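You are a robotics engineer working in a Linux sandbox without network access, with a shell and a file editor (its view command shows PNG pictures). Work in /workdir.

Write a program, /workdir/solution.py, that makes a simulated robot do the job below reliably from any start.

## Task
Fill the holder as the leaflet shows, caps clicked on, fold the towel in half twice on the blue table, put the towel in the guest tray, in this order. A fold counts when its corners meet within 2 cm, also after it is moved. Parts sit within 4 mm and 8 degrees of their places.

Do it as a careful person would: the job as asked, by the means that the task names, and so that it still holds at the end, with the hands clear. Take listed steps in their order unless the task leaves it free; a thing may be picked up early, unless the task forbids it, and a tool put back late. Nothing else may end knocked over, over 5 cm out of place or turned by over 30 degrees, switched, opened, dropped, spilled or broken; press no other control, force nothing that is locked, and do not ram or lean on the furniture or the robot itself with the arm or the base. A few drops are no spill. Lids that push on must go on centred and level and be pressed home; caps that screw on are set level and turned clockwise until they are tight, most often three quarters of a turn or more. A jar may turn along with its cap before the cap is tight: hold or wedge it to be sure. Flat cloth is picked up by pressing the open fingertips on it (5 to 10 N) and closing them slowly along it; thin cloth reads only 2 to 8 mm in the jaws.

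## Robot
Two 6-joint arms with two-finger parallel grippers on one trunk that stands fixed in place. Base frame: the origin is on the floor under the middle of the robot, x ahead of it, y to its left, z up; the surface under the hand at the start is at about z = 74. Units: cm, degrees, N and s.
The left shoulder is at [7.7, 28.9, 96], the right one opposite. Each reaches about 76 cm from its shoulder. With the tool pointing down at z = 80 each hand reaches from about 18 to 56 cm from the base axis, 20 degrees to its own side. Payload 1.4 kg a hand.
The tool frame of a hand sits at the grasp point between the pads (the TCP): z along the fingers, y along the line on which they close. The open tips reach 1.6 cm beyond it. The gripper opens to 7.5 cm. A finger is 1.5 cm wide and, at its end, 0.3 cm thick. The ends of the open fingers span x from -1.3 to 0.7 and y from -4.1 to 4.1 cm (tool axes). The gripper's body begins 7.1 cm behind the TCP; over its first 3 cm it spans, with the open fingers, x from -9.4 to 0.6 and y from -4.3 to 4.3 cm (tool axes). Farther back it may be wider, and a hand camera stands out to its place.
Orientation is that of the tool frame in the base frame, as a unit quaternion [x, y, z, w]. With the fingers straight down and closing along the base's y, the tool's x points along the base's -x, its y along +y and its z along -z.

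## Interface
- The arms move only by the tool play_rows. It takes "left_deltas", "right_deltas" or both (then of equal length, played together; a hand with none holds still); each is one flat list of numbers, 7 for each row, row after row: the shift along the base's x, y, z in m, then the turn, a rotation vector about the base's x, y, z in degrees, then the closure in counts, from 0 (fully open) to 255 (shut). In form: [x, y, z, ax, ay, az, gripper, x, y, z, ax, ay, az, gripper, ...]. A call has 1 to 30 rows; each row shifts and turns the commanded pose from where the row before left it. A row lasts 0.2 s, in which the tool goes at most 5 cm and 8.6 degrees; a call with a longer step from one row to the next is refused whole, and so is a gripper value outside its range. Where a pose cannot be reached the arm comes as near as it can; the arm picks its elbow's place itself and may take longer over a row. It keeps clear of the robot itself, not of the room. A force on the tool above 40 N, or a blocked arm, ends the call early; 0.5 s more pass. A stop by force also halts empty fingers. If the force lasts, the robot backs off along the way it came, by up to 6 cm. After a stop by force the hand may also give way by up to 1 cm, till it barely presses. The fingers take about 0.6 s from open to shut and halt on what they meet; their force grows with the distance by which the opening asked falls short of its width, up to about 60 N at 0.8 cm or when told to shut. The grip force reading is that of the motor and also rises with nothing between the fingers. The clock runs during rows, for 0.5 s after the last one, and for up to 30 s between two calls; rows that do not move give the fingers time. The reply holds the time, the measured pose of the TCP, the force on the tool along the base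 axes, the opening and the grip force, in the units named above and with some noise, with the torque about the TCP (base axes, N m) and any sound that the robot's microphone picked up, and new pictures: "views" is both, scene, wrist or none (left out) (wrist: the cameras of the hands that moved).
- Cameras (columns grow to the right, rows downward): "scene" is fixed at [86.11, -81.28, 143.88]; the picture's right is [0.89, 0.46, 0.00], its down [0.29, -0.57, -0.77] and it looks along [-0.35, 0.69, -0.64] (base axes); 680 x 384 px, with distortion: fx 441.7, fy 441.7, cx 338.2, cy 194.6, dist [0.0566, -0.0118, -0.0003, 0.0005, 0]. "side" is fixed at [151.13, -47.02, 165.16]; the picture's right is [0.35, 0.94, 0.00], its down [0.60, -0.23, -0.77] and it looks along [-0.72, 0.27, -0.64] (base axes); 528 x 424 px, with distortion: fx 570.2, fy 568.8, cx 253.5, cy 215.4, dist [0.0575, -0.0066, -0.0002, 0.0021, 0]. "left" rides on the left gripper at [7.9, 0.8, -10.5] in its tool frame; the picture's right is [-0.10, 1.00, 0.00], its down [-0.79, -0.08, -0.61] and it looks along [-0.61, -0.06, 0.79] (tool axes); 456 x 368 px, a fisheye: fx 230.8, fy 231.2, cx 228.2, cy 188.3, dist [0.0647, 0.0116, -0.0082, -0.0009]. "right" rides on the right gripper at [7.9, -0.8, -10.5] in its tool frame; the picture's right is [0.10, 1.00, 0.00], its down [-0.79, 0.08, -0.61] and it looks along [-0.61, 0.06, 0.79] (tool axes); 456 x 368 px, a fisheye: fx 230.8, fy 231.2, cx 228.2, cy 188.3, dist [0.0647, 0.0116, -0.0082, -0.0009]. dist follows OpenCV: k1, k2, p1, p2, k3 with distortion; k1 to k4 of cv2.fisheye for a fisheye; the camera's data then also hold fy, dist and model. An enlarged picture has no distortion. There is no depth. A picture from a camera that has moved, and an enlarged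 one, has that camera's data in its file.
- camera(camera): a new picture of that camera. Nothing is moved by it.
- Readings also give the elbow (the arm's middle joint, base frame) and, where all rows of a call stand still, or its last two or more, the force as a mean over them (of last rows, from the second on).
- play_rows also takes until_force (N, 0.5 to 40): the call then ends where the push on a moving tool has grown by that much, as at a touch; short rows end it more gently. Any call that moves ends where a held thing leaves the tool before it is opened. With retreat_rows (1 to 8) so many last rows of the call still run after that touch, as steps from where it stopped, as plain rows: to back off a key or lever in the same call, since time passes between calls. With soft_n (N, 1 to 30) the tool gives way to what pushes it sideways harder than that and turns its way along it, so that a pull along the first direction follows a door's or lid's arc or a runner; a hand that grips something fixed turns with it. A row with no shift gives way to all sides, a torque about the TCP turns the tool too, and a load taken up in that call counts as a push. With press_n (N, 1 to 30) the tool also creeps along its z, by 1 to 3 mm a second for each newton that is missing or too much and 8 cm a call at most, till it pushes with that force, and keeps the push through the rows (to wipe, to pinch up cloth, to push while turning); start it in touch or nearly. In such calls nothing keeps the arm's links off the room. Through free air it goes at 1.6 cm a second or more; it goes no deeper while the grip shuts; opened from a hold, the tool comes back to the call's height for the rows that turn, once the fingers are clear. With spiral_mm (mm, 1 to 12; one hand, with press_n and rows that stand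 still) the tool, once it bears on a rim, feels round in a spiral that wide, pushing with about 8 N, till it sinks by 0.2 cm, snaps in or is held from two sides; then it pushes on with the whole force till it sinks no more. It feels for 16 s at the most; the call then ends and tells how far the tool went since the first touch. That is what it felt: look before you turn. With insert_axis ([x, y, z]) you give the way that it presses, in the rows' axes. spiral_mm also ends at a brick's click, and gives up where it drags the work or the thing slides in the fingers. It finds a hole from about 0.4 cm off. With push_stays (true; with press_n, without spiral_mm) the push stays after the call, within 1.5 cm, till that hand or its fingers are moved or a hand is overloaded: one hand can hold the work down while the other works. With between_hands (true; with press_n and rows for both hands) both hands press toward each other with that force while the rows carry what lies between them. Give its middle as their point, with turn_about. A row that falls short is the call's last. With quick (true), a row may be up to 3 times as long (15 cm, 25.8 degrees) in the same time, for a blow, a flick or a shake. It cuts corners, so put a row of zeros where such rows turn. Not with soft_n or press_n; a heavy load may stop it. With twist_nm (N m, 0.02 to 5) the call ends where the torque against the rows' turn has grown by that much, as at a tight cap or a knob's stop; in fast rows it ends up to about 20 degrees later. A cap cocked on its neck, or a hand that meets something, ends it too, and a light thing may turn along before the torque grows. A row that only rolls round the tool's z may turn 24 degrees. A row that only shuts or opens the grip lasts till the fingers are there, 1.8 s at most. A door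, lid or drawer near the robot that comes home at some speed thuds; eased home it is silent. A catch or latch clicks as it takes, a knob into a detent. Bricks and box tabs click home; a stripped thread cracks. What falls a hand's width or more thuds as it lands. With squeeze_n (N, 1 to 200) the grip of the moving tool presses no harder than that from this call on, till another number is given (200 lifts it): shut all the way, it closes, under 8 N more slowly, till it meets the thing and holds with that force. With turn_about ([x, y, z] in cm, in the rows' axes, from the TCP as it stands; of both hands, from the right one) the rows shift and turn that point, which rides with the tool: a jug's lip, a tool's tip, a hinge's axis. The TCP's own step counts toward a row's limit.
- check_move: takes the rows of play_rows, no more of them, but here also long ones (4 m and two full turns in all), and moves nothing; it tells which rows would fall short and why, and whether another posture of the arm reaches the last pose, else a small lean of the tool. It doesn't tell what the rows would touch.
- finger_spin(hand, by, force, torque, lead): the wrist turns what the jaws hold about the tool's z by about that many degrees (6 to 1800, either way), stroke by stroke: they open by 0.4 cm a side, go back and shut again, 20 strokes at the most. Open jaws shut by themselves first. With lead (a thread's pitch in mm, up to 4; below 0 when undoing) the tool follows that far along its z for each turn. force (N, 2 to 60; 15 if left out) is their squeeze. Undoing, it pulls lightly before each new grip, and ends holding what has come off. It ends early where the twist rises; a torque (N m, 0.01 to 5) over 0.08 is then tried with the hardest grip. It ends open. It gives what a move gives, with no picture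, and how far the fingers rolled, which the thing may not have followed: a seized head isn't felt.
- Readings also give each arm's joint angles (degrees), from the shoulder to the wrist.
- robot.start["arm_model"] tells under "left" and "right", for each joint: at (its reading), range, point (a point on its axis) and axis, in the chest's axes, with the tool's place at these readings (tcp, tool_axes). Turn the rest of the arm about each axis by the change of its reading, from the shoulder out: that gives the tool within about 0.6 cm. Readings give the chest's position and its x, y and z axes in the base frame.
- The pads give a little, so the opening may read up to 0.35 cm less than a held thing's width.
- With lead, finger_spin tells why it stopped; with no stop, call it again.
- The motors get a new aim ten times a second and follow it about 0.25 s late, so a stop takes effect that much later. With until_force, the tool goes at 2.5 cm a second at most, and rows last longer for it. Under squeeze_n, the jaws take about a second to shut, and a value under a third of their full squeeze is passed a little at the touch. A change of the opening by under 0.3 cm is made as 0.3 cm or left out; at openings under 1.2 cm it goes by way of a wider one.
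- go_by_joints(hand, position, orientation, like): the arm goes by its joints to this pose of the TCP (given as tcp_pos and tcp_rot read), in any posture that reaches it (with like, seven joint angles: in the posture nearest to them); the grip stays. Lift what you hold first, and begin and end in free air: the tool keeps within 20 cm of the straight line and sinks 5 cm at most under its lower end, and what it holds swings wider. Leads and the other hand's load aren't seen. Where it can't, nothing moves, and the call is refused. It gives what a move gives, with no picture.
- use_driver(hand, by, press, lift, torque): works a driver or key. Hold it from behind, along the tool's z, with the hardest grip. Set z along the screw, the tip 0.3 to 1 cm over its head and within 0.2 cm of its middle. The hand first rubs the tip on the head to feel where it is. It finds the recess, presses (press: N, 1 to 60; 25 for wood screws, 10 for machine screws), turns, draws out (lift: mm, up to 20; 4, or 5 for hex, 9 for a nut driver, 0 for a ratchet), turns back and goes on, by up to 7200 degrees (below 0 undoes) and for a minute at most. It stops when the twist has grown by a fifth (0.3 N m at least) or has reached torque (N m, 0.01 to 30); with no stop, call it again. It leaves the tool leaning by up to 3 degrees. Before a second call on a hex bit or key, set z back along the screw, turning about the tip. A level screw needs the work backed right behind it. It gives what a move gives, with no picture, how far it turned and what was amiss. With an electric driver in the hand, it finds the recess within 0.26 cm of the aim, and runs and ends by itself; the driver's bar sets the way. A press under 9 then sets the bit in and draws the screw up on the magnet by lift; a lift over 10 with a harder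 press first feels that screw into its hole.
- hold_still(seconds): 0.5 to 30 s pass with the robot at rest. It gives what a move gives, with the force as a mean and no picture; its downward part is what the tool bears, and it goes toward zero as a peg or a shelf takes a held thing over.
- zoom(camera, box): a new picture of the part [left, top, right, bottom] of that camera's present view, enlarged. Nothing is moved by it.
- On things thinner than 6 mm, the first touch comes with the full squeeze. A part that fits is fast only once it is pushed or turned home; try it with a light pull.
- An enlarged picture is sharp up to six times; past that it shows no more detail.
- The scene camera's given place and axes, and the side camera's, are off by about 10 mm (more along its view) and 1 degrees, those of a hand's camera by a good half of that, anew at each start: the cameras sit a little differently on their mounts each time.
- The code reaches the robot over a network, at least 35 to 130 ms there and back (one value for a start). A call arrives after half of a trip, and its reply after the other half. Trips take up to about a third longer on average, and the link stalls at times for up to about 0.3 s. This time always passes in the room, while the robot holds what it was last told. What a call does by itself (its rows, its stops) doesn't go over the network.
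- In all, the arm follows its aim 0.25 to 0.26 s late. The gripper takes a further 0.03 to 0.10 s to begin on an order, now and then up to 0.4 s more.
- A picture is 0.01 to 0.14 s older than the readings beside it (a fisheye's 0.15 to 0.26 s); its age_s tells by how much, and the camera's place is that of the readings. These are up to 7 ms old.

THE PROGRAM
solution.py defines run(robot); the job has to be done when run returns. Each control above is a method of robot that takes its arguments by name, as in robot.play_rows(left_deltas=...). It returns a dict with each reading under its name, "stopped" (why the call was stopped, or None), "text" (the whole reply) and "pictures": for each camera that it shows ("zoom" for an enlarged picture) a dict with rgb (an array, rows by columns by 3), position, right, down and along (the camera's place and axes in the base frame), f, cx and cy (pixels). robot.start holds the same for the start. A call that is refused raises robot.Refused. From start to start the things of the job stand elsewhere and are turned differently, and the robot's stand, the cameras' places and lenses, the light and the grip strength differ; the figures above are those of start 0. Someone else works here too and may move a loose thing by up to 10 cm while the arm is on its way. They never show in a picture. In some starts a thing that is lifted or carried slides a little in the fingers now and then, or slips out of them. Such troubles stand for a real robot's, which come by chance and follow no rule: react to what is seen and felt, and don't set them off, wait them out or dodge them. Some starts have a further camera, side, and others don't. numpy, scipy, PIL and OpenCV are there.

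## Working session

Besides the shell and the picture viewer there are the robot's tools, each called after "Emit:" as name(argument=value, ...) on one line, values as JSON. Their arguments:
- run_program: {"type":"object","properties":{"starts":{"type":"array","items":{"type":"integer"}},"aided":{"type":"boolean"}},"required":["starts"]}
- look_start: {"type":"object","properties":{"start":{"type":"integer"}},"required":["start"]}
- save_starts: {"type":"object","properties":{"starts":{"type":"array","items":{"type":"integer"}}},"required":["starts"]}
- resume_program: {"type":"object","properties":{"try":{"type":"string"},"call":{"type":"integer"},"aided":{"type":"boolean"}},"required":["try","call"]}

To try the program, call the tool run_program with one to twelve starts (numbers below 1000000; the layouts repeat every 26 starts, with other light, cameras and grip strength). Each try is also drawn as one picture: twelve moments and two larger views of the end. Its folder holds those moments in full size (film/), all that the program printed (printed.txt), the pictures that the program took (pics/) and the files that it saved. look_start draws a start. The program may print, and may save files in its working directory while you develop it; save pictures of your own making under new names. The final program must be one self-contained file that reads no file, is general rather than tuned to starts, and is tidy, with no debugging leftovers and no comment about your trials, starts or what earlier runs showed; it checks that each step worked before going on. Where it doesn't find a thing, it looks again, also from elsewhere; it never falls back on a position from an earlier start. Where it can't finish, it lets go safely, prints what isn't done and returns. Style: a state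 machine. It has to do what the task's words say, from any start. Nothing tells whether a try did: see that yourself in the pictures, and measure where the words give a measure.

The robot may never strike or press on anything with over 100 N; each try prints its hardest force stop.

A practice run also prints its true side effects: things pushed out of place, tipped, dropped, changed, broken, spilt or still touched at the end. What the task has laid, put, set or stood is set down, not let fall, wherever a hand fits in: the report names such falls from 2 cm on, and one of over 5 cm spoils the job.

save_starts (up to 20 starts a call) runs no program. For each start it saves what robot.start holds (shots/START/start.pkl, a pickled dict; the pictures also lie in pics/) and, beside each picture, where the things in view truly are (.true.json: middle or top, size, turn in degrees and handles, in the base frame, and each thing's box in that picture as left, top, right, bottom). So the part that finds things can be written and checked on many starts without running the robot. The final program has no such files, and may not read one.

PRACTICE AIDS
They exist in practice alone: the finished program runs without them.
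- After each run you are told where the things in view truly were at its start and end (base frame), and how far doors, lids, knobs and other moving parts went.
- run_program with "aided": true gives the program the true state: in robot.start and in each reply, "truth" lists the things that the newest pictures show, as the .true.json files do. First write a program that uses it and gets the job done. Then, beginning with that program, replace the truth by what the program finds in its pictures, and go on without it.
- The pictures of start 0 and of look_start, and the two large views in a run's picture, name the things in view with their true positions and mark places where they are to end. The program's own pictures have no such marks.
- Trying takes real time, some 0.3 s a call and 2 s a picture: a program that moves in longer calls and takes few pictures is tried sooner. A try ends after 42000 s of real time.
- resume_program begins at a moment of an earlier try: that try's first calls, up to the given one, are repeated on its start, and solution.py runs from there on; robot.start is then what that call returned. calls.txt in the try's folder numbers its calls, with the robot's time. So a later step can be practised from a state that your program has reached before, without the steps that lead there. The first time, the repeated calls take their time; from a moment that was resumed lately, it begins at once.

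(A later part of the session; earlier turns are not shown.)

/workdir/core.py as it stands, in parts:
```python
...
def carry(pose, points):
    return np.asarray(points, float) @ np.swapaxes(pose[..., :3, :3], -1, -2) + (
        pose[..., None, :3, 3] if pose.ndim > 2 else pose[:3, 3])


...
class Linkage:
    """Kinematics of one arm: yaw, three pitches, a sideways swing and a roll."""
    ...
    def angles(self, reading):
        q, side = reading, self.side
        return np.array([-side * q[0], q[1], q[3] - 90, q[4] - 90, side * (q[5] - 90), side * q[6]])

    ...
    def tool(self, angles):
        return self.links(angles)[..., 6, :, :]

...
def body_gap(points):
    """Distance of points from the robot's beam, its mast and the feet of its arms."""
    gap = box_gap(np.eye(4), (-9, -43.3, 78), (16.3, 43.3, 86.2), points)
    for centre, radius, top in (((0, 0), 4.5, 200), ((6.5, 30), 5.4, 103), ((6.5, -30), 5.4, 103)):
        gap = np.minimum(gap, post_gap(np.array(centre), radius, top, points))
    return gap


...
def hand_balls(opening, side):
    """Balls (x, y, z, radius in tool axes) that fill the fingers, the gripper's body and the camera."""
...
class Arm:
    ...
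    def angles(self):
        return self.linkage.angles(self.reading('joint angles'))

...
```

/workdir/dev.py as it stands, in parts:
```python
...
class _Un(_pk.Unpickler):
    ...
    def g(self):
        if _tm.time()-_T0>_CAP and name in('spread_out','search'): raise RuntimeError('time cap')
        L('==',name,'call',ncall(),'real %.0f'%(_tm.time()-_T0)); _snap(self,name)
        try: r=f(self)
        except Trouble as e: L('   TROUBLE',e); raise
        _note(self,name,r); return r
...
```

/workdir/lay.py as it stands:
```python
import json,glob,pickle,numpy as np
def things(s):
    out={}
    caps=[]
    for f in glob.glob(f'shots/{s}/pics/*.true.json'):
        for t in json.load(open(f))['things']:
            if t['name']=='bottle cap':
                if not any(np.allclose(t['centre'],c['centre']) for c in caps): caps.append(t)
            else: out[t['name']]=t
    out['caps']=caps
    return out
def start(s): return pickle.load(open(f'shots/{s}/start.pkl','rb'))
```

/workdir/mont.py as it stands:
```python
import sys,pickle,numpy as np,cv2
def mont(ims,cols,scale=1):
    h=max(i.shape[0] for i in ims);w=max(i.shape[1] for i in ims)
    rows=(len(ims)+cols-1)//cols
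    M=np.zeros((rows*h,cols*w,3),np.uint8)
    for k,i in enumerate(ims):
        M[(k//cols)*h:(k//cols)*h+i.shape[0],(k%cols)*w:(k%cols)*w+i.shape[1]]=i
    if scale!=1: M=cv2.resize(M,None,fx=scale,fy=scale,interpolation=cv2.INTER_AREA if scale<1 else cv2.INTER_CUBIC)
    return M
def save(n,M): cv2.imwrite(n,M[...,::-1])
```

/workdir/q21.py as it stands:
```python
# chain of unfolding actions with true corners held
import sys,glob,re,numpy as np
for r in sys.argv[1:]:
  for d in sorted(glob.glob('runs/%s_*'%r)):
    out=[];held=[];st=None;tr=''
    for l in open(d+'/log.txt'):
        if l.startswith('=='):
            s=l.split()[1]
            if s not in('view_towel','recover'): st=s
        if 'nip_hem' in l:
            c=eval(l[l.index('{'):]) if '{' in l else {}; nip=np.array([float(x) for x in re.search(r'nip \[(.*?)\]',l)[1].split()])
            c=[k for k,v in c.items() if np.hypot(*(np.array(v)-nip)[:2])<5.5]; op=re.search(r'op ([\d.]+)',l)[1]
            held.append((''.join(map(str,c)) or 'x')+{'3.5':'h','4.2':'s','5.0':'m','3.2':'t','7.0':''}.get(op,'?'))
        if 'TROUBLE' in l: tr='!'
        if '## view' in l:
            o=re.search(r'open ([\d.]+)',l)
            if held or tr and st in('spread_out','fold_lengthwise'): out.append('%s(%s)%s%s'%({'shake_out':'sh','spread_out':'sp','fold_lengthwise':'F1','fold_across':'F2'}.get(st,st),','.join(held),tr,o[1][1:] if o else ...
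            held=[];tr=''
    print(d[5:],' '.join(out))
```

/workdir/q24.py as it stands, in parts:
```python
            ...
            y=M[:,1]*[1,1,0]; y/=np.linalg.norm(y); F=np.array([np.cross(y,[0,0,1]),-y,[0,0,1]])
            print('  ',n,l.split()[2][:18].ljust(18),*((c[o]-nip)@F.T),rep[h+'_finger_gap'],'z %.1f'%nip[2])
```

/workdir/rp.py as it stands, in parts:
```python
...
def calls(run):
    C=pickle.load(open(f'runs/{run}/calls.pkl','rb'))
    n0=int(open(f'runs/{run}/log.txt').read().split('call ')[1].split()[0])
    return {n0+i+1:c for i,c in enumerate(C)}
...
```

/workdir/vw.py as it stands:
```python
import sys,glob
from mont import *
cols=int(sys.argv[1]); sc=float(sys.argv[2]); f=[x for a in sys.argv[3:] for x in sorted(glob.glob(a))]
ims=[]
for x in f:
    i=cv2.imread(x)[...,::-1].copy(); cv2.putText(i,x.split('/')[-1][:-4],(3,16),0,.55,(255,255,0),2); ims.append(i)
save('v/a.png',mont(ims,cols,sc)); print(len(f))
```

```bash
cd /workdir && grep FINISH runs/079_*/log.txt | cut -c1-260; python q21.py 079
```

```text
runs/079_start194/log.txt:  ## FINISH real 1933 refolds 0 unfoldings 6 [[43.6, -34.1, 75.6], [43.9, -33.3, 75.3], [45.4, -33.2, 74.8], [44.8, -33.4, 77.0]] open 0.26 d03,12 1.4 1.5 01,23 0.9 0.6 02,13 2.0 0.9
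runs/079_start194/log.txt:  ## FINISH real 3207 refolds 0 unfoldings 7 [[43.8, -33.8, 75.0], [44.0, -32.9, 75.5], [44.7, -32.8, 76.8], [44.8, -33.5, 74.8]] open 0.26 d03,12 1.0 0.7 01,23 0.9 0.7 02,13 1.3 1.0
runs/079_start197/log.txt:  ## FINISH real 1668 refolds 0 unfoldings 4 [[61.5, -27.3, 74.9], [62.9, -29.2, 75.5], [63.0, -27.8, 77.2], [62.5, -26.5, 74.8]] open 0.27 d03,12 1.3 1.4 01,23 2.4 1.4 02,13 1.6 2.7
runs/079_start199/log.txt:  ## FINISH real 1758 refolds 0 unfoldings 6 [[64.7, -33.3, 74.8], [64.6, -33.8, 75.3], [64.8, -32.8, 76.8], [65.4, -32.3, 74.8]] open 0.27 d03,12 1.2 1.0 01,23 0.5 0.8 02,13 0.5 1.7
runs/079_start199/log.txt:  ## FINISH real 3420 refolds 0 unfoldings 7 [[64.5, -32.1, 76.4], [65.4, -32.5, 74.8], [64.4, -32.6, 75.3], [64.5, -33.7, 75.6]] open 0.26 d03,12 1.6 1.0 01,23 1.0 1.1 02,13 0.5 1.5
runs/079_start201/log.txt:  ## FINISH real 1386 refolds 0 unfoldings 3 [[29.7, -27.1, 75.3], [28.1, -27.9, 75.5], [29.7, -27.2, 77.1], [29.2, -27.3, 74.8]] open 0.26 d03,12 0.5 1.7 01,23 1.8 0.5 02,13 0.1 1.3
runs/079_start201/log.txt:  ## FINISH real 3345 refolds 0 unfoldings 10 [[28.5, -28.8, 77.4], [28.3, -27.8, 77.1], [29.5, -28.9, 74.8], [29.9, -28.9, 78.9]] open 0.25 d03,12 1.4 1.6 01,23 1.0 0.4 02,13 1.0 1.9
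runs/079_start204/log.txt:  ## FINISH real 1697 refolds 0 unfoldings 5 [[33.7, -24.1, 75.4], [33.6, -24.0, 76.6], [35.3, -23.7, 78.3], [34.3, -25.6, 75.0]] open 0.25 d03,12 1.6 1.7 01,23 0.1 2.1 02,13 1.6 1.7
runs/079_start204/log.txt:  ## FINISH real 2847 refolds 0 unfoldings 5 [[34.4, -24.9, 74.8], [34.0, -25.1, 77.0], [33.2, -24.8, 75.8], [33.1, -25.4, 75.2]] open 0.26 d03,12 1.4 0.9 01,23 0.4 0.6 02,13 1.2 0.9
runs/079_start206/log.txt:  ## FINISH real 1967 refolds 0 unfoldings 5 [[41.7, -44.2, 75.6], [40.9, -45.0, 75.0], [40.1, -44.4, 74.8], [41.1, -44.3, 76.9]] open 0.26 d03,12 0.6 1.0 01,23 1.1 1.0 02,13 1.6 0.7
runs/079_start206/log.txt:  ## FINISH real 3274 refolds 0 unfoldings 7 [[31.4, -24.8, 75.2], [31.1, -25.0, 75.8], [32.5, -25.5, 77.4], [31.4, -25.2, 74.8]] open 0.26 d03,12 0.4 1.5 01,23 0.4 1.1 02,13 1.3 0.4
runs/079_start208/log.txt:  ## FINISH real 1724 refolds 0 unfoldings 4 [[65.5, -36.5, 74.8], [65.7, -36.2, 79.0], [66.0, -38.0, 77.5], [65.4, -37.7, 76.5]] open 0.25 d03,12 1.2 1.8 01,23 0.4 0.7 02,13 1.6 1.5
runs/079_start208/log.txt:  ## FINISH real 3338 refolds 0 unfoldings 7 [[65.5, -36.7, 74.9], [65.0, -36.8, 75.5], [65.4, -36.3, 76.8], [66.0, -35.7, 74.8]] open 0.26 d03,12 1.1 0.6 01,23 0.5 0.8 02,13 0.4 1.5
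runs/079_start212/log.txt:  ## FINISH real 1180 refolds 0 unfoldings 2 [[53.4, 5.8, 76.5], [53.2, 4.5, 74.8], [53.2, 4.4, 75.4], [52.9, 4.6, 75.9]] open 0.26 d03,12 1.3 0.1 01,23 1.3 0.4 02,13 1.4 0.3
runs/079_start215/log.txt:  ## FINISH real 2186 refolds 0 unfoldings 7 [[63.8, -16.4, 76.3], [64.1, -15.6, 74.8], [63.1, -16.2, 75.1], [63.2, -17.3, 75.3]] open 0.26 d03,12 1.1 1.2 01,23 0.9 1.1 02,13 0.7 1.9
079_start193 sh(0s).52 sp(1h,0m).39 sp(2h,03m).42 sp(1h,0h).85 F1(2h,3h).52 fold sh(0123t).51
079_start194 sh(0s).38 sp(12h,0s).64 sp(2h,0s).45 sh(1t).65 sp(3h,xh).68 F1(0h,1h).52 fold stow sh(xt).25 sh(03t).7 sp(1h,0m).55 sp()!.55 sp(2h,3m).99 F1(1h,0h).52 fold stow
079_start196 
079_start197 sh(0s).4 sp(12m,0s).55 sp(2m,3h).78 F1(1h,0h).52 fold stow sh(xt).42 sp(0s,12h).55 sp(xs,1h).61 F1(0h,2h).5 sh(1t)!.54 sp(0s,2m).48 sh(1s).5
079_start199 sh(0s).37 sp(12h,0h).5 sh(3t)!.54 sp(2s,3h).6 F1(12h,0h).52 fold stow sh(xt).52 F1(03h,12h).59 sp()!.59 sp(0h,12h).49 sp(0h,xh).8 F1(3h,2h).51 fold stow
079_start201 sh(0s).47 sp(2m,3h).77 F1(1h,0h).53 fold stow sh(xt).39 sh(0t)!.39 sh(2s).44 sp(0s,2m).43 sh(0t).47 sp(2s,0s).47 sh(2s).43 sp(0h,2m).75 F1(0h,1h).51 fold stow
079_start204 sh(0s).5 sp(0h,2m).51 sh(1t).58 sp(1s,3m).55 F1(1h,0h).52 fold stow sh(xt).49 F1(12h,03h)!.42 sp(12m,03h).0 F1(2h,3h).5 fold stow
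079_start206 inspect(xs).27 sh(xm).35 sh(xt).36 sh(3s).61 sp(3m,2h).79 F1(0h,1h).51 fold stow sh(xt).34 sh(xt).49 sp(xm,3m)!.5 sh(xm).48 sp(2h,3s).78 F1(1h,0h).52 fold stow
079_start208 sh(0s).44 sp(1h,xm).8 sp(1h,0s).77 F1(2h,3h).52 fold stow sh(0123t).38 sp(xh,xh).54 sp(3s,2h).54 sp(3s,1h).41 sh(3t).57 sp(2h,3m).0 F1(1h,0h).52 fold stow
079_start212 sh(xs).5 F1(03h,2h).52 fold stow sh(xt).35 sh(2t).48
079_start215 sh(2s).45 sp(3m,2m).44 sh(3t).52 sp(1s,3m)!.57 sp(0h,1s).83 F1(3h,2h).51 fold stow sh(0123t).45 sp(03s,xs).37 sp(xh,12s).43 sp(0s,1h).35
079_start216 sh(2m).51 sp(xm,0s).52 sh(xt).48 sp(xm,3s)!.55 sp(xm,3m).45 sh(3s).54 sp(3m,1m)!.58 sp(3m,2s).8 sh(1t).56 sp(1m,3m)!.48 sp(xm,xs)!.6 sh(0s).5 sp(0s,2s).36 sh(3t).4
```

```bash
cd /workdir && cat > q26.py <<'E'
import pickle,sys,glob
for d in sorted(glob.glob('runs/%s*'%sys.argv[1])):
    C=pickle.load(open(d+'/calls.pkl','rb')); k=0
    for i,(c,a,r) in enumerate(C):
        if 'out of reach' in r['text']:
            k+=1
            if k>4: continue
            t=r['text']; j=t.index('out of reach'); 
            print(d[5:],i+1,[ (h,len(a[h+'_deltas'])//7) for h in ('left','right') if h+'_deltas' in a],repr(t[max(0,j-100):j+230]))
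E
python q26.py 079
```

```text
079_start194 597 [('right', 4)] "t angles: [41.1, 78.5, 0.0, 17.9, 73.0, 89.2, -93.5]\nright_elbow: [26.98, -11.7, 101.19]\nright hand out of reach, approached as far as the arm can: row 4 (row 4: the arm can't take that pose from this posture; short by 0.3 cm and 1.0 degrees)\nright joints allow a turn about the tool's z of: [0.0, 0.0]\nchest position: [0.01, -0.0"
079_start204 516 [('left', 11), ('right', 11)] 't angles: [26.1, -37.1, 0.0, 119.0, 87.4, 100.8, -58.1]\nleft_elbow: [-6.51, 36.08, 117.1]\nleft hand out of reach, approached as far as the arm can: row 4 (row 4: joint 4 at its end (1 is at the shoulder); short by 1.0 cm and 2.0 degrees)\nright_tcp_pos: [21.15, -4.18, 103.65]\nright_tcp_rot: [0.731, -0.608, -0.164, -0.263]\nright_w'
079_start206 448 [('right', 16)] "nt angles: [35.7, 23.1, 0.0, 130.6, 2.3, 83.1, 36.6]\nright_elbow: [15.99, -22.8, 120.29]\nright hand out of reach, approached as far as the arm can: row 12 (row 12: the arm would meet the robot's body; short by 0.2 cm and 3.0 degrees)\nright joints allow a turn about the tool's z of: [80.0, -160.0]\nchest position: [-0.0, 0.0, 96.0"
079_start212 414 [('left', 22), ('right', 22)] "nt angles: [-51.6, 25.8, 0.0, 125.2, 50.8, 83.0, -20.6]\nleft_elbow: [14.39, 40.6, 119.81]\nleft hand out of reach, approached as far as the arm can: row 6 (row 6: the arm would meet the robot's body; short by 1.0 cm and 0.0 degrees)\nright_tcp_pos: [42.36, 21.66, 80.08]\nright_tcp_rot: [-0.321, 0.871, 0.238, 0.286]\nright_wrist_forc"
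079_start212 415 [('left', 2), ('right', 2)] "nt angles: [-51.7, 25.8, 0.0, 125.2, 50.8, 83.0, -20.6]\nleft_elbow: [14.39, 40.6, 119.81]\nleft hand out of reach, approached as far as the arm can: row 1 (row 1: the arm would meet the robot's body; short by 0.4 cm and 0.0 degrees)\nright_tcp_pos: [42.3, 21.56, 79.39]\nright_tcp_rot: [-0.321, 0.871, 0.238, 0.285]\nright_wrist_force"
079_start212 416 [('left', 1), ('right', 1)] "nt angles: [-51.7, 25.8, 0.0, 125.2, 50.8, 83.0, -20.6]\nleft_elbow: [14.39, 40.6, 119.81]\nleft hand out of reach, approached as far as the arm can: row 1 (row 1: the arm would meet the robot's body; short by 0.3 cm and 0.0 degrees)\nright_tcp_pos: [42.25, 21.33, 77.63]\nright_tcp_rot: [-0.32, 0.871, 0.238, 0.286]\nright_wrist_force"
079_start212 417 [('left', 1), ('right', 1)] "nt angles: [-51.7, 25.8, 0.0, 125.2, 50.8, 83.0, -20.6]\nleft_elbow: [14.39, 40.6, 119.81]\nleft hand out of reach, approached as far as the arm can: row 1 (row 1: the arm would meet the robot's body; short by 0.3 cm and 0.0 degrees)\nright_tcp_pos: [42.08, 21.03, 77.06]\nright_tcp_rot: [-0.317, 0.873, 0.238, 0.284]\nright_wrist_forc"
079_start215 264 [('left', 9), ('right', 9)] "eft_joint angles: [7.7, 2.4, 0.0, 164.1, -1.2, 99.3, 75.0]\nleft_elbow: [9.1, 29.6, 122.4]\nleft hand out of reach, approached as far as the arm can: row 6 (row 6: the arm would meet the robot's body; short by 0.1 cm and 3.0 degrees)\nright_tcp_pos: [59.41, -2.06, 76.04]\nright_tcp_rot: [-0.251, 0.91, 0.221, 0.245]\nright_wrist_force"
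079_start216 342 [('left', 30), ('right', 30)] "t angles: [60.3, 38.7, 0.0, 38.2, 87.7, 119.9, 70.8]\nright_elbow: [15.2, -13.88, 116.61]\nright hand out of reach, approached as far as the arm can: row 29 (row 29: joint 4 at its end (1 is at the shoulder); short by 0.2 cm and 5.0 degrees)\nleft joints allow a turn about the tool's z of: [70.0, -170.0]\nright joints allow a turn a"
079_start216 379 [('left', 2), ('right', 2)] 'nt angles: [-14.4, 52.5, 0.0, 16.9, 90.6, 51.9, -52.4]\nleft_elbow: [28.21, 35.71, 112.12]\nleft hand out of reach, approached as far as the arm can: row 2 (row 2: joint 4 at its end (1 is at the shoulder); short by 0.4 cm and 0.0 degrees)\nright_tcp_pos: [23.89, 5.3, 104.69]\nright_tcp_rot: [0.077, 0.866, 0.015, 0.494]\nright_wrist_'
079_start216 419 [('left', 30), ('right', 30)] "nt angles: [48.0, 32.6, 0.0, 51.7, 87.1, 97.1, 72.9]\nright_elbow: [16.92, -17.91, 118.2]\nright hand out of reach, approached as far as the arm can: row 22 (row 22: joint 4 at its end (1 is at the shoulder); short by 0.3 cm and 3.0 degrees)\nleft joints allow a turn about the tool's z of: [70.0, -160.0]\nright joints allow a turn a"
079_start216 489 [('left', 30), ('right', 30)] "nt angles: [57.2, 30.2, 0.0, 51.0, 87.8, 106.3, 85.0]\nright_elbow: [14.31, -17.2, 118.8]\nright hand out of reach, approached as far as the arm can: row 28 (row 28: joint 4 at its end (1 is at the shoulder); short by 0.3 cm and 6.0 degrees)\nleft joints allow a turn about the tool's z of: [70.0, -170.0]\nright joints allow a turn a"
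```

```bash
cd /workdir && ./lw 079_start212 408 417 230 | cut -c1-260; grep -n "def body_gap" -A14 src/*.py | cut -d- -f3- | cut -c1-150; sed -n '/^class Linkage/,$p' src/a_geometry.py
```

```text
408 t638 hover>travel 7  r [42.2  21.87 86.13] F[-1.  -0.1  0. ] gap 4.25/0.0 
409 camera right _look2>look>picture
410 t640 take_hold>hover>line 4  r [43.27 20.94 79.68] F[-1.9 -3.2  0.7] gap 4.25/0.1 
411 t641 take_hold>hover>approach 4  r [43.4  21.1  77.69] F[-1.5 -2.1  1.2] gap 4.25/0.2 
412 t643 spread_out>take_hold>take_hold 6 {'squeeze_n': 200} l [16.34 45.27 76.37] F[0.8 0.3 9.4] gap 4.18/0.0 r [43.41 20.81 75.5 ] F[0.2 0.5 6.2] gap 4.22/0.0 
413 t650 spread_out>take_hold>take_hold 9  l [16.92 44.16 76.32] F[0.9 0.8 9.2] gap 0.89/50.6 r [42.72 21.56 75.37] F[-0.5 -0.3  5.2] gap 0.48/13.3 
      nip_hem ## op 4.2 left calls 11 gap 0.89 50.6 stray [0.1 0. ] nip [ 2.  -2.5  0.4] tilt -18 side 1 {3: [2.1, -1.5, 0.1]}
      nip_hem ## op 4.2 right calls 11 gap 0.48 13.3 stray [-0.  0.] nip [ 2.  -2.3  0.2] tilt 43 side -1 {2: [3.0, -1.3, 0.3]}
414 t653 spread_out>sweep>sweep 22  l [17.45 43.7  80.39] F[ 0.1  0.  -1.9] gap 0.81/49.1 r [42.36 21.66 80.08] F[1.3 2.9 0.2] gap 0.48/12.6 a row has fallen short left hand out of reach, approached as far as the arm can: row 6 (r
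   TROUBLE the hands stopped: a row has fallen short
== recover call 414 real 1598
415 t654 put_down>sweep>sweep 2  l [17.44 43.72 80.38] F[ 0.4 -0.1 -1.8] gap 0.81/49.7 r [42.3  21.56 79.39] F[-1.5 -0.4  0. ] gap 0.48/13.0 a row has fallen short left hand out of reach, approached as far as the arm can: row 1 (r
   TROUBLE the hands stopped: a row has fallen short
== recover call 415 real 1603
416 t654 put_down>sweep>sweep 1  l [17.43 43.72 80.38] F[ 0.3 -0.5 -1.9] gap 0.81/50.1 r [42.25 21.33 77.63] F[-0.1  0.7  0.4] gap 0.48/12.9 a row has fallen short left hand out of reach, approached as far as the arm can: row 1 (r
   TROUBLE the hands stopped: a row has fallen short
== recover call 416 real 1608
417 t655 put_down>sweep>sweep 1  l [17.44 43.72 80.38] F[ 0.1  0.3 -1.3] gap 0.81/49.7 r [42.08 21.03 77.06] F[ 0.3 -0.4 -0.2] gap 0.48/12.9 a row has fallen short left hand out of reach, approached as far as the arm can: row 1 (r
   TROUBLE the hands stopped: a row has fallen short
== recover call 417 real 1612
src/d_scene.py:52:def body_gap(points):
    """Distance of points from the robot's beam, its mast and the feet of its arms."""
    gap = box_gap(np.eye(4), (-9, -43.3, 78), (16.3, 43.3, 86.2), points)
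    for centre, radius, top in (((0, 0), 4.5, 200), ((6.5, 30), 5.4, 103), ((6.5, -30), 5.4, 103)):
        gap = np.minimum(gap, post_gap(np.array(centre), radius, top, points))
    return gap


class Thing:
    """A bottle or a cap that rests on the table or, once seated, stands in the holder."""

    def __init__(self, kind, mark, support, attitude):
        self.kind, self.mark, self.support, self.attitude = kind, mark, support, attitude
        self.seated = self.capped = False
        self.failures = self.checks = self.votes = 0
class Linkage:
    """Kinematics of one arm: yaw, three pitches, a sideways swing and a roll."""

    AXES = (2, 1, 1, 1, 0, 2)
    OFFSETS = ((0, 0, 0), (2, 0, 0), (0, 0, 26.4), (24.5, 0, 6), (0, 0, -7.4), (0, 0, 0))
    TCP = np.array([4.4, 0, 16.63])
    # Mass (kg), the link that bears it and its place on that link.
    MASSES = ((1.2, 1, (0, 0, 13.2)), (0.9, 2, (12.2, 0, 3)), (0.45, 3, (0, 0, -3.7)),
              (0.4, 4, (0, 0, -3)), (0.55, 5, (-0.5, 0, -9)))
    STIFFNESS = np.radians([80, 80, 80, 10, 10, 10])

    def __init__(self, hand):
        self.side = 1 if hand == 'left' else -1
        self.base = np.array([6.0, 30.0 * self.side, 96.0])
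        self.low = np.array([-160.5 - 12.5 * self.side, -88, -88, -178, -88, -118])
        self.high = np.array([160.5 - 12.5 * self.side, 118, 85, -2, 88, 118])

    def angles(self, reading):
        q, side = reading, self.side
        return np.array([-side * q[0], q[1], q[3] - 90, q[4] - 90, side * (q[5] - 90), side * q[6]])

    def links(self, angles):
        """Poses of the six links and of the tool."""
        pose, poses = shift(self.base), []
        for joint, (axis, offset) in enumerate(zip(self.AXES, self.OFFSETS)):
            pose = pose @ shift(offset) @ turn(axis, angles[..., joint])
            poses.append(pose)
        return np.stack(poses + [pose @ FINGERS_DOWN @ shift(self.TCP)], -3)

    def tool(self, angles):
        return self.links(angles)[..., 6, :, :]

    def joint_axes(self, links):
        return np.stack([links[..., joint, :3, axis] for joint, axis in enumerate(self.AXES)], -2)

    def torques(self, angles):
        """What gravity asks of each joint, in N m."""
        links = self.links(angles)
        axes, total = self.joint_axes(links), np.zeros(angles.shape)
        for mass, link, point in self.MASSES:
            lever = place(links[..., link, :, :] @ shift(point))[..., None, :] - place(links)[..., :6, :]
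            total += (np.cross(lever, -0.0981 * mass * UP) * axes).sum(-1) * (np.arange(6) <= link)
        return total

    def strain(self, angles, point, force):
        """How far the joints must be commanded past these angles to push on a point with this force."""
        links = self.links(angles)
        torques = (np.cross(point - place(links)[:6], force) * self.joint_axes(links)).sum(-1) / 100
        return torques / self.STIFFNESS

    def solve(self, pose):
        """Joint angles for tool poses, and how many cm farther the arm could stretch."""
        wrist = place(pose @ shift(-self.TCP)) - self.base
        yaw = azimuth(wrist)
        m = turn(2, -yaw) @ pose @ FINGERS_DOWN
        swing = -np.arcsin(np.clip(m[..., 1, 2], -1, 1))
        pitch = np.arctan2(m[..., 0, 2], m[..., 2, 2])
        roll = np.arctan2(m[..., 1, 0], m[..., 1, 1])
        out = norm(wrist[..., :2]) - 2 + 7.4 * np.sin(pitch)
        high = wrist[..., 2] + 7.4 * np.cos(pitch)
        upper, fore = 26.4, np.hypot(24.5, 6)
        cosine = (out ** 2 + high ** 2 - upper ** 2 - fore ** 2) / (2 * upper * fore)
        bend = np.arccos(np.clip(cosine, -1, 1))
        shoulder = np.arctan2(out, high) - np.arctan2(fore * np.sin(bend), upper + fore * np.cos(bend))
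        elbow = bend - np.pi / 2 + np.arctan2(6, 24.5)
        rest = np.degrees(np.stack([shoulder, elbow, pitch - shoulder - elbow, swing, roll], -1))
        return wrap(np.concatenate([np.asarray(yaw)[..., None], rest], -1)), upper + fore - np.hypot(out, high)

    def slack(self, angles):
        """Degrees left to the nearest joint limit."""
        return np.minimum(angles - self.low, self.high - angles).min(-1)
```

```bash
cd /workdir && cat rp.py | head -40; cat > q27.py <<'E'
import pickle,sys,glob
from core import *
np.set_printoptions(precision=2,suppress=True,linewidth=200,legacy='1.25')
for d in sorted(glob.glob('runs/0[3-9]*')):
    try: C=pickle.load(open(d+'/calls.pkl','rb'))
    except Exception: continue
    k=0
    for i,(c,a,r) in enumerate(C):
        if "meet the robot" in r['text']:
            k+=1
            if k>2: continue
            t=r['text']; j=t.index('out of reach'); h='left' if 'left hand out of' in t else 'right'
            L=Linkage(h); ang=L.angles(r[h+'_joint angles']); b=hand_balls(r[h+'_finger_gap'],L.side); cen=carry(L.tool(ang),b[:,:3]); g=body_gap(cen)-b[:,3]; m=g.argmin()
            print(d[5:],i+1,h,r[h+'_tcp_pos'],'gap',g.min().round(2),b[m],cen[m],t[j:].split('short by')[1][:24])
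E
python q27.py
```

```text
"""offline replay helpers"""
import pickle,glob,os,sys
import core
from core import *
import lay
np.set_printoptions(precision=2,suppress=True,linewidth=200,legacy='1.25')
class Un(pickle.Unpickler):
    def find_class(self,m,n): return getattr(core,n) if hasattr(core,n) and 'numpy' not in m and m!='builtins' else super().find_class(m,n)
def snap(run,n): return Un(open(f'runs/{run}/snap/{n:03d}.pkl','rb')).load()[0]
def calls(run):
    C=pickle.load(open(f'runs/{run}/calls.pkl','rb'))
    n0=int(open(f'runs/{run}/log.txt').read().split('call ')[1].split()[0])
    return {n0+i+1:c for i,c in enumerate(C)}
def picture(run,C,n):
    (cam,p),=C[n][2]['pictures'].items(); p=dict(p); p['rgb']=cv2.imread(f'runs/{run}/my/{n:03d}_{cam}.png')[...,::-1].copy(); return cam,p
def start(run):
    f=f'runs/{run}/start.pkl'
    return pickle.load(open(f,'rb')) if os.path.exists(f) else lay.start(int(run.split('start')[1]))
class Fake:
    class Refused(Exception): pass
    def __init__(s,run): s.start=start(run)
def draw(view,pts,col=(255,0,0),img=None,z=2):
    if img is None: img=cv2.resize(np.clip(view.image,0,255).astype(np.uint8),None,fx=z,fy=z,interpolation=cv2.INTER_CUBIC)
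    for p in view.project(np.reshape(pts,(-1,3))):
        if np.isfinite(p).all() and abs(p).max()<5000: cv2.circle(img,tuple(np.round((p+.5)*z-.5).astype(int).tolist()),1,col,-1)
    return img
def show(imgs,cols=3,f='v/a.png'):
    h=max(i.shape[0] for i in imgs); w=max(i.shape[1] for i in imgs); rows=-(-len(imgs)//cols)
    M=np.zeros((rows*h,min(cols,len(imgs))*w,3),np.uint8)
    for k,i in enumerate(imgs): M[k//cols*h:k//cols*h+i.shape[0],k%cols*w:k%cols*w+i.shape[1]]=i
    cv2.imwrite(f,M[...,::-1])
COL=np.array([(0,200,0),(255,128,0),(0,0,255),(255,100,170),(150,60,220),(255,255,255),(70,100,140),(230,200,30),(120,70,30),(150,150,150),(0,0,0),(60,0,0)],np.uint8)
def survey_views(run,job,last=30):
    S=start(run); C=calls(run); cal=job.scene.calibration; cnt={}; out=[]
    for cam,p in list(S['pictures'].items())+[picture(run,C,n) for n in C if n<=last and C[n][0]=='camera']:
        v=View(p,job.scene.blues.get(cam)); v.camera=cam; v.shot=cnt[cam]=cnt.get(cam,-1)+1; cal.aim(v); out.append(v)
    return out
def top(v,c,z,r=24,cell=.2):
    ax=np.arange(-r,r,cell); P=grid(ax+c[0],ax+c[1],[z]).reshape(len(ax),len(ax),3)[::-1,::-1]
    return v.sample(v.image,v.project(P)).astype(np.uint8).copy(),COL[v.label_at(P)]
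040_start29 16 left [33.3, 12.71, 76.55] gap 1.98 [  8.6    0.75 -12.     1.6 ] [19.88 12.76 82.72]  0.6 cm and 0.0 degrees)
040_start29 20 left [33.42, 12.32, 77.12] gap 2.02 [  8.6    0.75 -12.     1.6 ] [19.92 12.17 83.12]  0.4 cm and 0.0 degrees)
056_start60 255 left [23.04, -10.91, 81.63] gap 0.82 [-0.43 -3.59 -5.4   1.08] [ 18.2  -11.45  85.91]  0.5 cm and 1.0 degrees)
056_start60 257 left [22.89, -10.61, 77.66] gap 0.47 [-0.7 -2.8 -7.9  1.4] [ 18.17 -10.89  84.64]  0.3 cm and 0.0 degrees)
060_start148 294 right [28.79, 31.14, 86.91] gap -0.09 [  8.6   -0.75 -12.     1.6 ] [17.81 21.34 85.38]  1.6 cm and 7.0 degrees)
060_start148 303 right [30.03, 26.59, 87.42] gap 0.11 [  8.6   -0.75 -12.     1.6 ] [18.01 18.2  85.59]  0.4 cm and 3.0 degrees)
079_start206 448 right [31.72, -5.85, 78.01] gap 2.46 [  8.6   -0.75 -12.     1.6 ] [ 20.36 -10.26  86.38]  0.2 cm and 3.0 degrees)
079_start212 414 left [17.45, 43.7, 80.39] gap 0.14 [0.35 0.71 1.3  0.3 ] [16.62 43.6  79.15]  1.0 cm and 0.0 degrees)
079_start212 415 left [17.44, 43.72, 80.38] gap 0.13 [0.35 0.71 1.3  0.3 ] [16.59 43.62 79.15]  0.4 cm and 0.0 degrees)
079_start215 264 left [25.39, 25.86, 75.96] gap 0.69 [  8.6    0.75 -12.     1.6 ] [18.59 16.74 85.41]  0.1 cm and 3.0 degrees)
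```

```bash
cd /workdir && grep -n "==\|TROUBLE\|## box\|## view\|laid" runs/079_start193/log.txt | cut -c1-220 | sed -n '/inspect/,$p' | head -50
```

```text
467:== inspect call 331 real 653
478:== view_towel call 341 real 665
485:  ## view area 257 views 2 -> fold_lengthwise [[44.9, 6.8, 74.3], [49.6, -5.6, 74.3], [50.2, -9.4, 78.6], [51.9, 12.0, 74.5]] open 0.24 d03,12 8.7 3.8 01,23 13.3 21.5 02,13 17.0 17.7
487:== fold_lengthwise call 347 real 692
488:== spread_out call 347 real 692
489:== shake_out call 347 real 692
505:== view_towel call 358 real 966
512:  ## view area 537 views 2 -> fold_lengthwise [[61.2, -9.5, 77.2], [34.1, 8.4, 76.3], [40.6, 22.5, 75.2], [58.9, -0.5, 74.5]] open 0.52 d03,12 9.3 15.5 01,23 32.5 29.4 02,13 38.1 26.3
514:== fold_lengthwise call 364 real 978
515:== spread_out call 364 real 978
545:== view_towel call 386 real 1200
553:  ## view area 417 views 2 -> fold_lengthwise [[58.6, -9.0, 78.6], [39.1, 21.2, 74.9], [36.6, 26.8, 74.3], [59.8, -2.8, 74.3]] open 0.39 d03,12 6.3 6.1 01,23 35.9 37.6 02,13 42.0 31.7
555:== fold_lengthwise call 393 real 1215
556:== spread_out call 393 real 1215
586:== view_towel call 415 real 1452
594:  ## view area 432 views 2 -> fold_lengthwise [[66.7, -9.6, 74.3], [36.3, 10.2, 74.3], [36.3, 26.4, 74.7], [55.8, -5.6, 74.3]] open 0.42 d03,12 11.6 16.2 01,23 36.3 37.5 02,13 47.1 25.1
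596:== fold_lengthwise call 422 real 1466
597:== spread_out call 422 real 1466
628:== view_towel call 445 real 1652
636:  ## view area 878 views 2 -> fold_lengthwise [[65.4, -3.3, 74.8], [36.3, 23.0, 75.8], [23.4, 10.5, 74.3], [52.2, -16.8, 74.3]] open 0.85 d03,12 18.9 18.0 01,23 39.2 39.7 02,13 44.2 42.9
638:== fold_lengthwise call 452 real 1667
675:      laid ## left nip [ 3.3 -2.7  1.8] lean -3 {1: [0.6, -0.7, 0.3], 2: [3.4, -1.6, 2.6]}
676:      laid ## right nip [ 2.6 -1.9  2.3] lean -13 {0: [0.6, -0.3, 0.3], 3: [2.7, -1.6, 3.5]}
686:== view_towel call 483 real 1805
693:  ## view area 517 views 2 -> fold_across [[52.8, -15.4, 74.3], [28.7, 16.0, 74.3], [29.2, 15.9, 75.1], [52.5, -14.8, 75.0]] open 0.52 d03,12 0.7 0.5 01,23 39.6 38.5 02,13 39.2 38.9
694:  ## box [13.2 40.8 12.6] tray -48.6
695:== fold_across call 489 real 1818
714:      laid ## right nip [ 6.2 -5.7  2.8] lean 4 {0: [-2.1, -0.0, 0.3], 3: [-2.1, -0.7, 1.0]}
723:== view_towel call 508 real 1928
729:  ## view area 298 views 2 -> shake_out [[51.9, -14.3, 74.3], [53.4, -11.3, 76.8], [55.0, -12.3, 76.0], [51.6, -13.8, 75.1]] open 0.28 d03,12 0.6 1.9 01,23 3.4 3.7 02,13 3.7 3.1
730:  ## box [16.4 20.9 14.6] tray -31.3
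732:== shake_out call 513 real 1932
747:== view_towel call 523 real 2011
755:  ## view area 507 views 2 -> fold_lengthwise [[51.9, 8.0, 74.5], [27.9, 20.0, 74.9], [40.0, 5.3, 74.3], [59.7, -11.9, 74.3]] open 0.51 d03,12 21.4 19.0 01,23 26.8 26.2 02,13 12.2 45.0
757:== fold_lengthwise call 530 real 2023
758:== spread_out call 530 real 2023
783:   TROUBLE the towel has slipped from the fingers
784:== recover call 549 real 2131
791:== view_towel call 553 real 2179
794:   TROUBLE the right arm stopped: stopped in row 17 (right hand): the held thing left the tool; the commanded pose is now the measured one
795:== recover call 555 real 2199
796:== view_towel call 555 real 2199
805:   TROUBLE the towel is not to be seen
806:== recover call 563 real 2215
807:== view_towel call 563 real 2215
816:   TROUBLE the towel is not to be seen
817:== recover call 571 real 2228
818:== view_towel call 571 real 2228
827:   TROUBLE the towel is not to be seen
828:== recover call 579 real 2242
```

```bash
cd /workdir && sed -n '695,730p;776,796p' runs/079_start193/log.txt | grep -v "zoom\|camera" | cut -c1-250; python vw.py 4 1 'runs/079_start193/t48*' 'runs/079_start193/t5[0-3]*' 'runs/079_start193/o049[0-9]*' 'runs/079_start193/o050*'
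```

```text
== fold_across call 489 real 1818
490 t850 hover>travel>pass_through 12  r [29.89 18.26 86.59] F[ 0.6 -0.3 -0.2] gap 5.0/0.1 
      sight_corner ## right score 0.92 moved [ 0.2 -0.7  2. ] {1: [1.0, -0.4, 0.3], 2: [1.3, -0.8, 1.1]} 
492 t852 take_hold>hover>line 4  r [32.56 19.3  80.67] F[-0.2 -1.5  1. ] gap 5.0/0.1 
493 t853 take_hold>hover>approach 4  r [32.58 19.36 78.47] F[-0.8 -1.6  0.8] gap 5.0/0.1 
      approach [-0.18 -0.04  0.06  0.37  0.09 -0.17]
494 t855 fold_across>take_hold>take_hold 6 {'squeeze_n': 200} r [32.58 19.54 76.82] F[-1.  -1.1  7.5] gap 4.98/0.0 
495 t858 fold_across>take_hold>take_hold 9  r [32.57 19.41 76.47] F[-0.6 -0.5  5.6] gap 0.74/42.5 
      nip_hem ## op 5.0 right calls 6 gap 0.74 42.5 stray [-0.1  0.2] nip [ 6.4 -1.8  0.2] tilt 36 side 1 {1: [2.2, 0.9, 0.3], 2: [2.3, 0.7, 1.9]}
497 t862 fold_across>sweep>sweep 19  r [49.66 -2.1  87.95] F[ 0.6  0.8 -0.7] gap 0.67/39.3 
      sight_corner ## right score 0.83 moved [1.2 3.  2. ] {0: [-2.1, -0.0, 0.3], 3: [-2.1, -0.7, 1.0]} 
500 t864 fold_across>sweep>sweep 5  r [53.69 -4.41 82.58] F[-2.5 -0.4  0. ] gap 0.66/39.2 
502 t866 fold_across>sweep>sweep 4  r [54.61 -4.68 78.95] F[-0.5 -0.6  0. ] gap 0.64/38.2 
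      laid ## right nip [ 6.2 -5.7  2.8] lean 4 {0: [-2.1, -0.0, 0.3], 3: [-2.1, -0.7, 1.0]}
504 t868 fold_across>release>release 6  r [54.37 -4.43 78.66] F[-2.2 -1.  -0.1] gap 2.97/0.0 
505 t870 release>sweep>sweep 6  r [55.75 -6.47 81.51] F[0.5 0.1 0. ] gap 2.97/0.2 
507 t871 release>rise>line 4  r [55.55 -6.4  85.46] F[-0.6 -0.3 -0.9] gap 2.97/0.0 
  ## released [[51.9, -14.3, 74.3], [53.4, -11.3, 76.8], [55.0, -12.3, 76.0], [51.6, -13.8, 75.1]] open 0.28 d03,12 0.6 1.9 01,23 3.4 3.7 02,13 3.7 3.1
      release 
      after ## {0: [-2.1, -0.0, 0.3], 1: [1.0, -1.4, 2.8], 2: [1.6, 0.4, 2.0], 3: [-2.0, -0.6, 1.1]}
== view_towel call 508 real 1928
509 t872 look_with_either>rise>line 1  r [55.51 -6.22 86.05] F[-0.1 -0.5  0.3] gap 2.97/0.1 
510 t873 look_at>travel>pass_through 4  r [47.89 -6.97 89.73] F[-1.9  0.1 -0.4] gap 7.5/0.1 
512 t875 look_at>travel>pass_through 2  r [ 51.76 -10.81  90.26] F[ 1.5 -0.2  0.2] gap 7.5/0.1 
  ## view area 298 views 2 -> shake_out [[51.9, -14.3, 74.3], [53.4, -11.3, 76.8], [55.0, -12.3, 76.0], [51.6, -13.8, 75.1]] open 0.28 d03,12 0.6 1.9 01,23 3.4 3.7 02,13 3.7 3.1
  ## box [16.4 20.9 14.6] tray -31.3
544 t945 lay_out>stretch>widen 2  l [ 20.12   8.15 104.81] F[ 0.5 -0.2  0.1] gap 0.21/53.2 r [ 50.14 -20.31 104.77] F[-0.4 -1.1 -1.9] gap 0.04/49.8 
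545 t946 lay_out>stretch>widen 2  l [ 19.63   8.69 104.8 ] F[ 0.7  0.2 -0.1] gap 0.21/53.3 r [ 50.64 -20.84 104.89] F[0.  0.9 0.8] gap 0.04/50.2 
546 t947 lay_out>stretch>widen 2  l [ 19.07   9.2  104.86] F[ 0.1 -1.1  0.2] gap 0.21/53.0 r [ 51.2  -21.36 104.8 ] F[-1.6  0.4  0.1] gap 0.04/50.9 
547 t948 lay_out>stretch>widen 2  l [ 18.53   9.53 104.95] F[ 1.  -0.5  0.1] gap 0.21/53.1 r [ 51.7  -21.74 104.72] F[-1.5  1.2 -0.7] gap 0.04/50.4 
      stretch ## 45.1 z [ 82.7 103.9  82.6 103.1]
548 t949 lay_out>sweep>sweep 4  l [ 14.98   5.44 101.  ] F[ 1.1 -1.3  0.7] gap 0.21/52.6 r [ 47.16 -25.94 100.47] F[0.8 0.  0.4] gap 0.04/50.2 
549 t954 lay_out>sweep>sweep 22  l [33.29 23.74 78.29] F[-0.2 -0.3  0.6] gap 0.21/52.7 r [65.27 -7.88 78.56] F[-0.2 -0.4  0.1] gap 0.03/50.1 
   TROUBLE the towel has slipped from the fingers
== recover call 549 real 2131
550 t955 put_down>sweep>sweep 1  l [33.3  23.58 78.18] F[ 0.5 -0.4  1.2] gap 0.21/52.8 
551 t962 put_down>release>release 6  l [33.21 23.67 78.11] F[ 0.7 -0.3  0.8] gap 4.21/0.0 
552 t964 release>rise>line 8  l [33.09 23.67 85.89] F[-0.6  0.3 -0.7] gap 4.21/0.1 
  ## released [[48.8, -5.0, 74.3], [36.6, 27.6, 74.5], [32.0, 6.0, 74.3], [65.5, -8.0, 76.6]] open 0.59 d03,12 17.0 22.1 01,23 34.8 36.3 02,13 20.1 45.9
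      release 
553 t966 recover>rise>line 4  r [65.24 -8.09 85.21] F[-1.5 -0.6 -1.5] gap 0.03/49.8 
== view_towel call 553 real 2179
554 t966 park>rise>line 1  r [65.35 -8.04 85.77] F[-0.4 -0.5  0.1] gap 0.03/49.8 
555 t970 park>travel>pass_through 26  r [ 40.7  -49.04  98.1 ] F[ 1.8 -1.1  0. ] gap 0.0/36.5 stopped in row 17 (right hand): the held thing left the tool; the commanded
   TROUBLE the right arm stopped: stopped in row 17 (right hand): the held thing left the tool; the commanded pose is now the measured one
== recover call 555 real 2199
== view_towel call 555 real 2199
8
```

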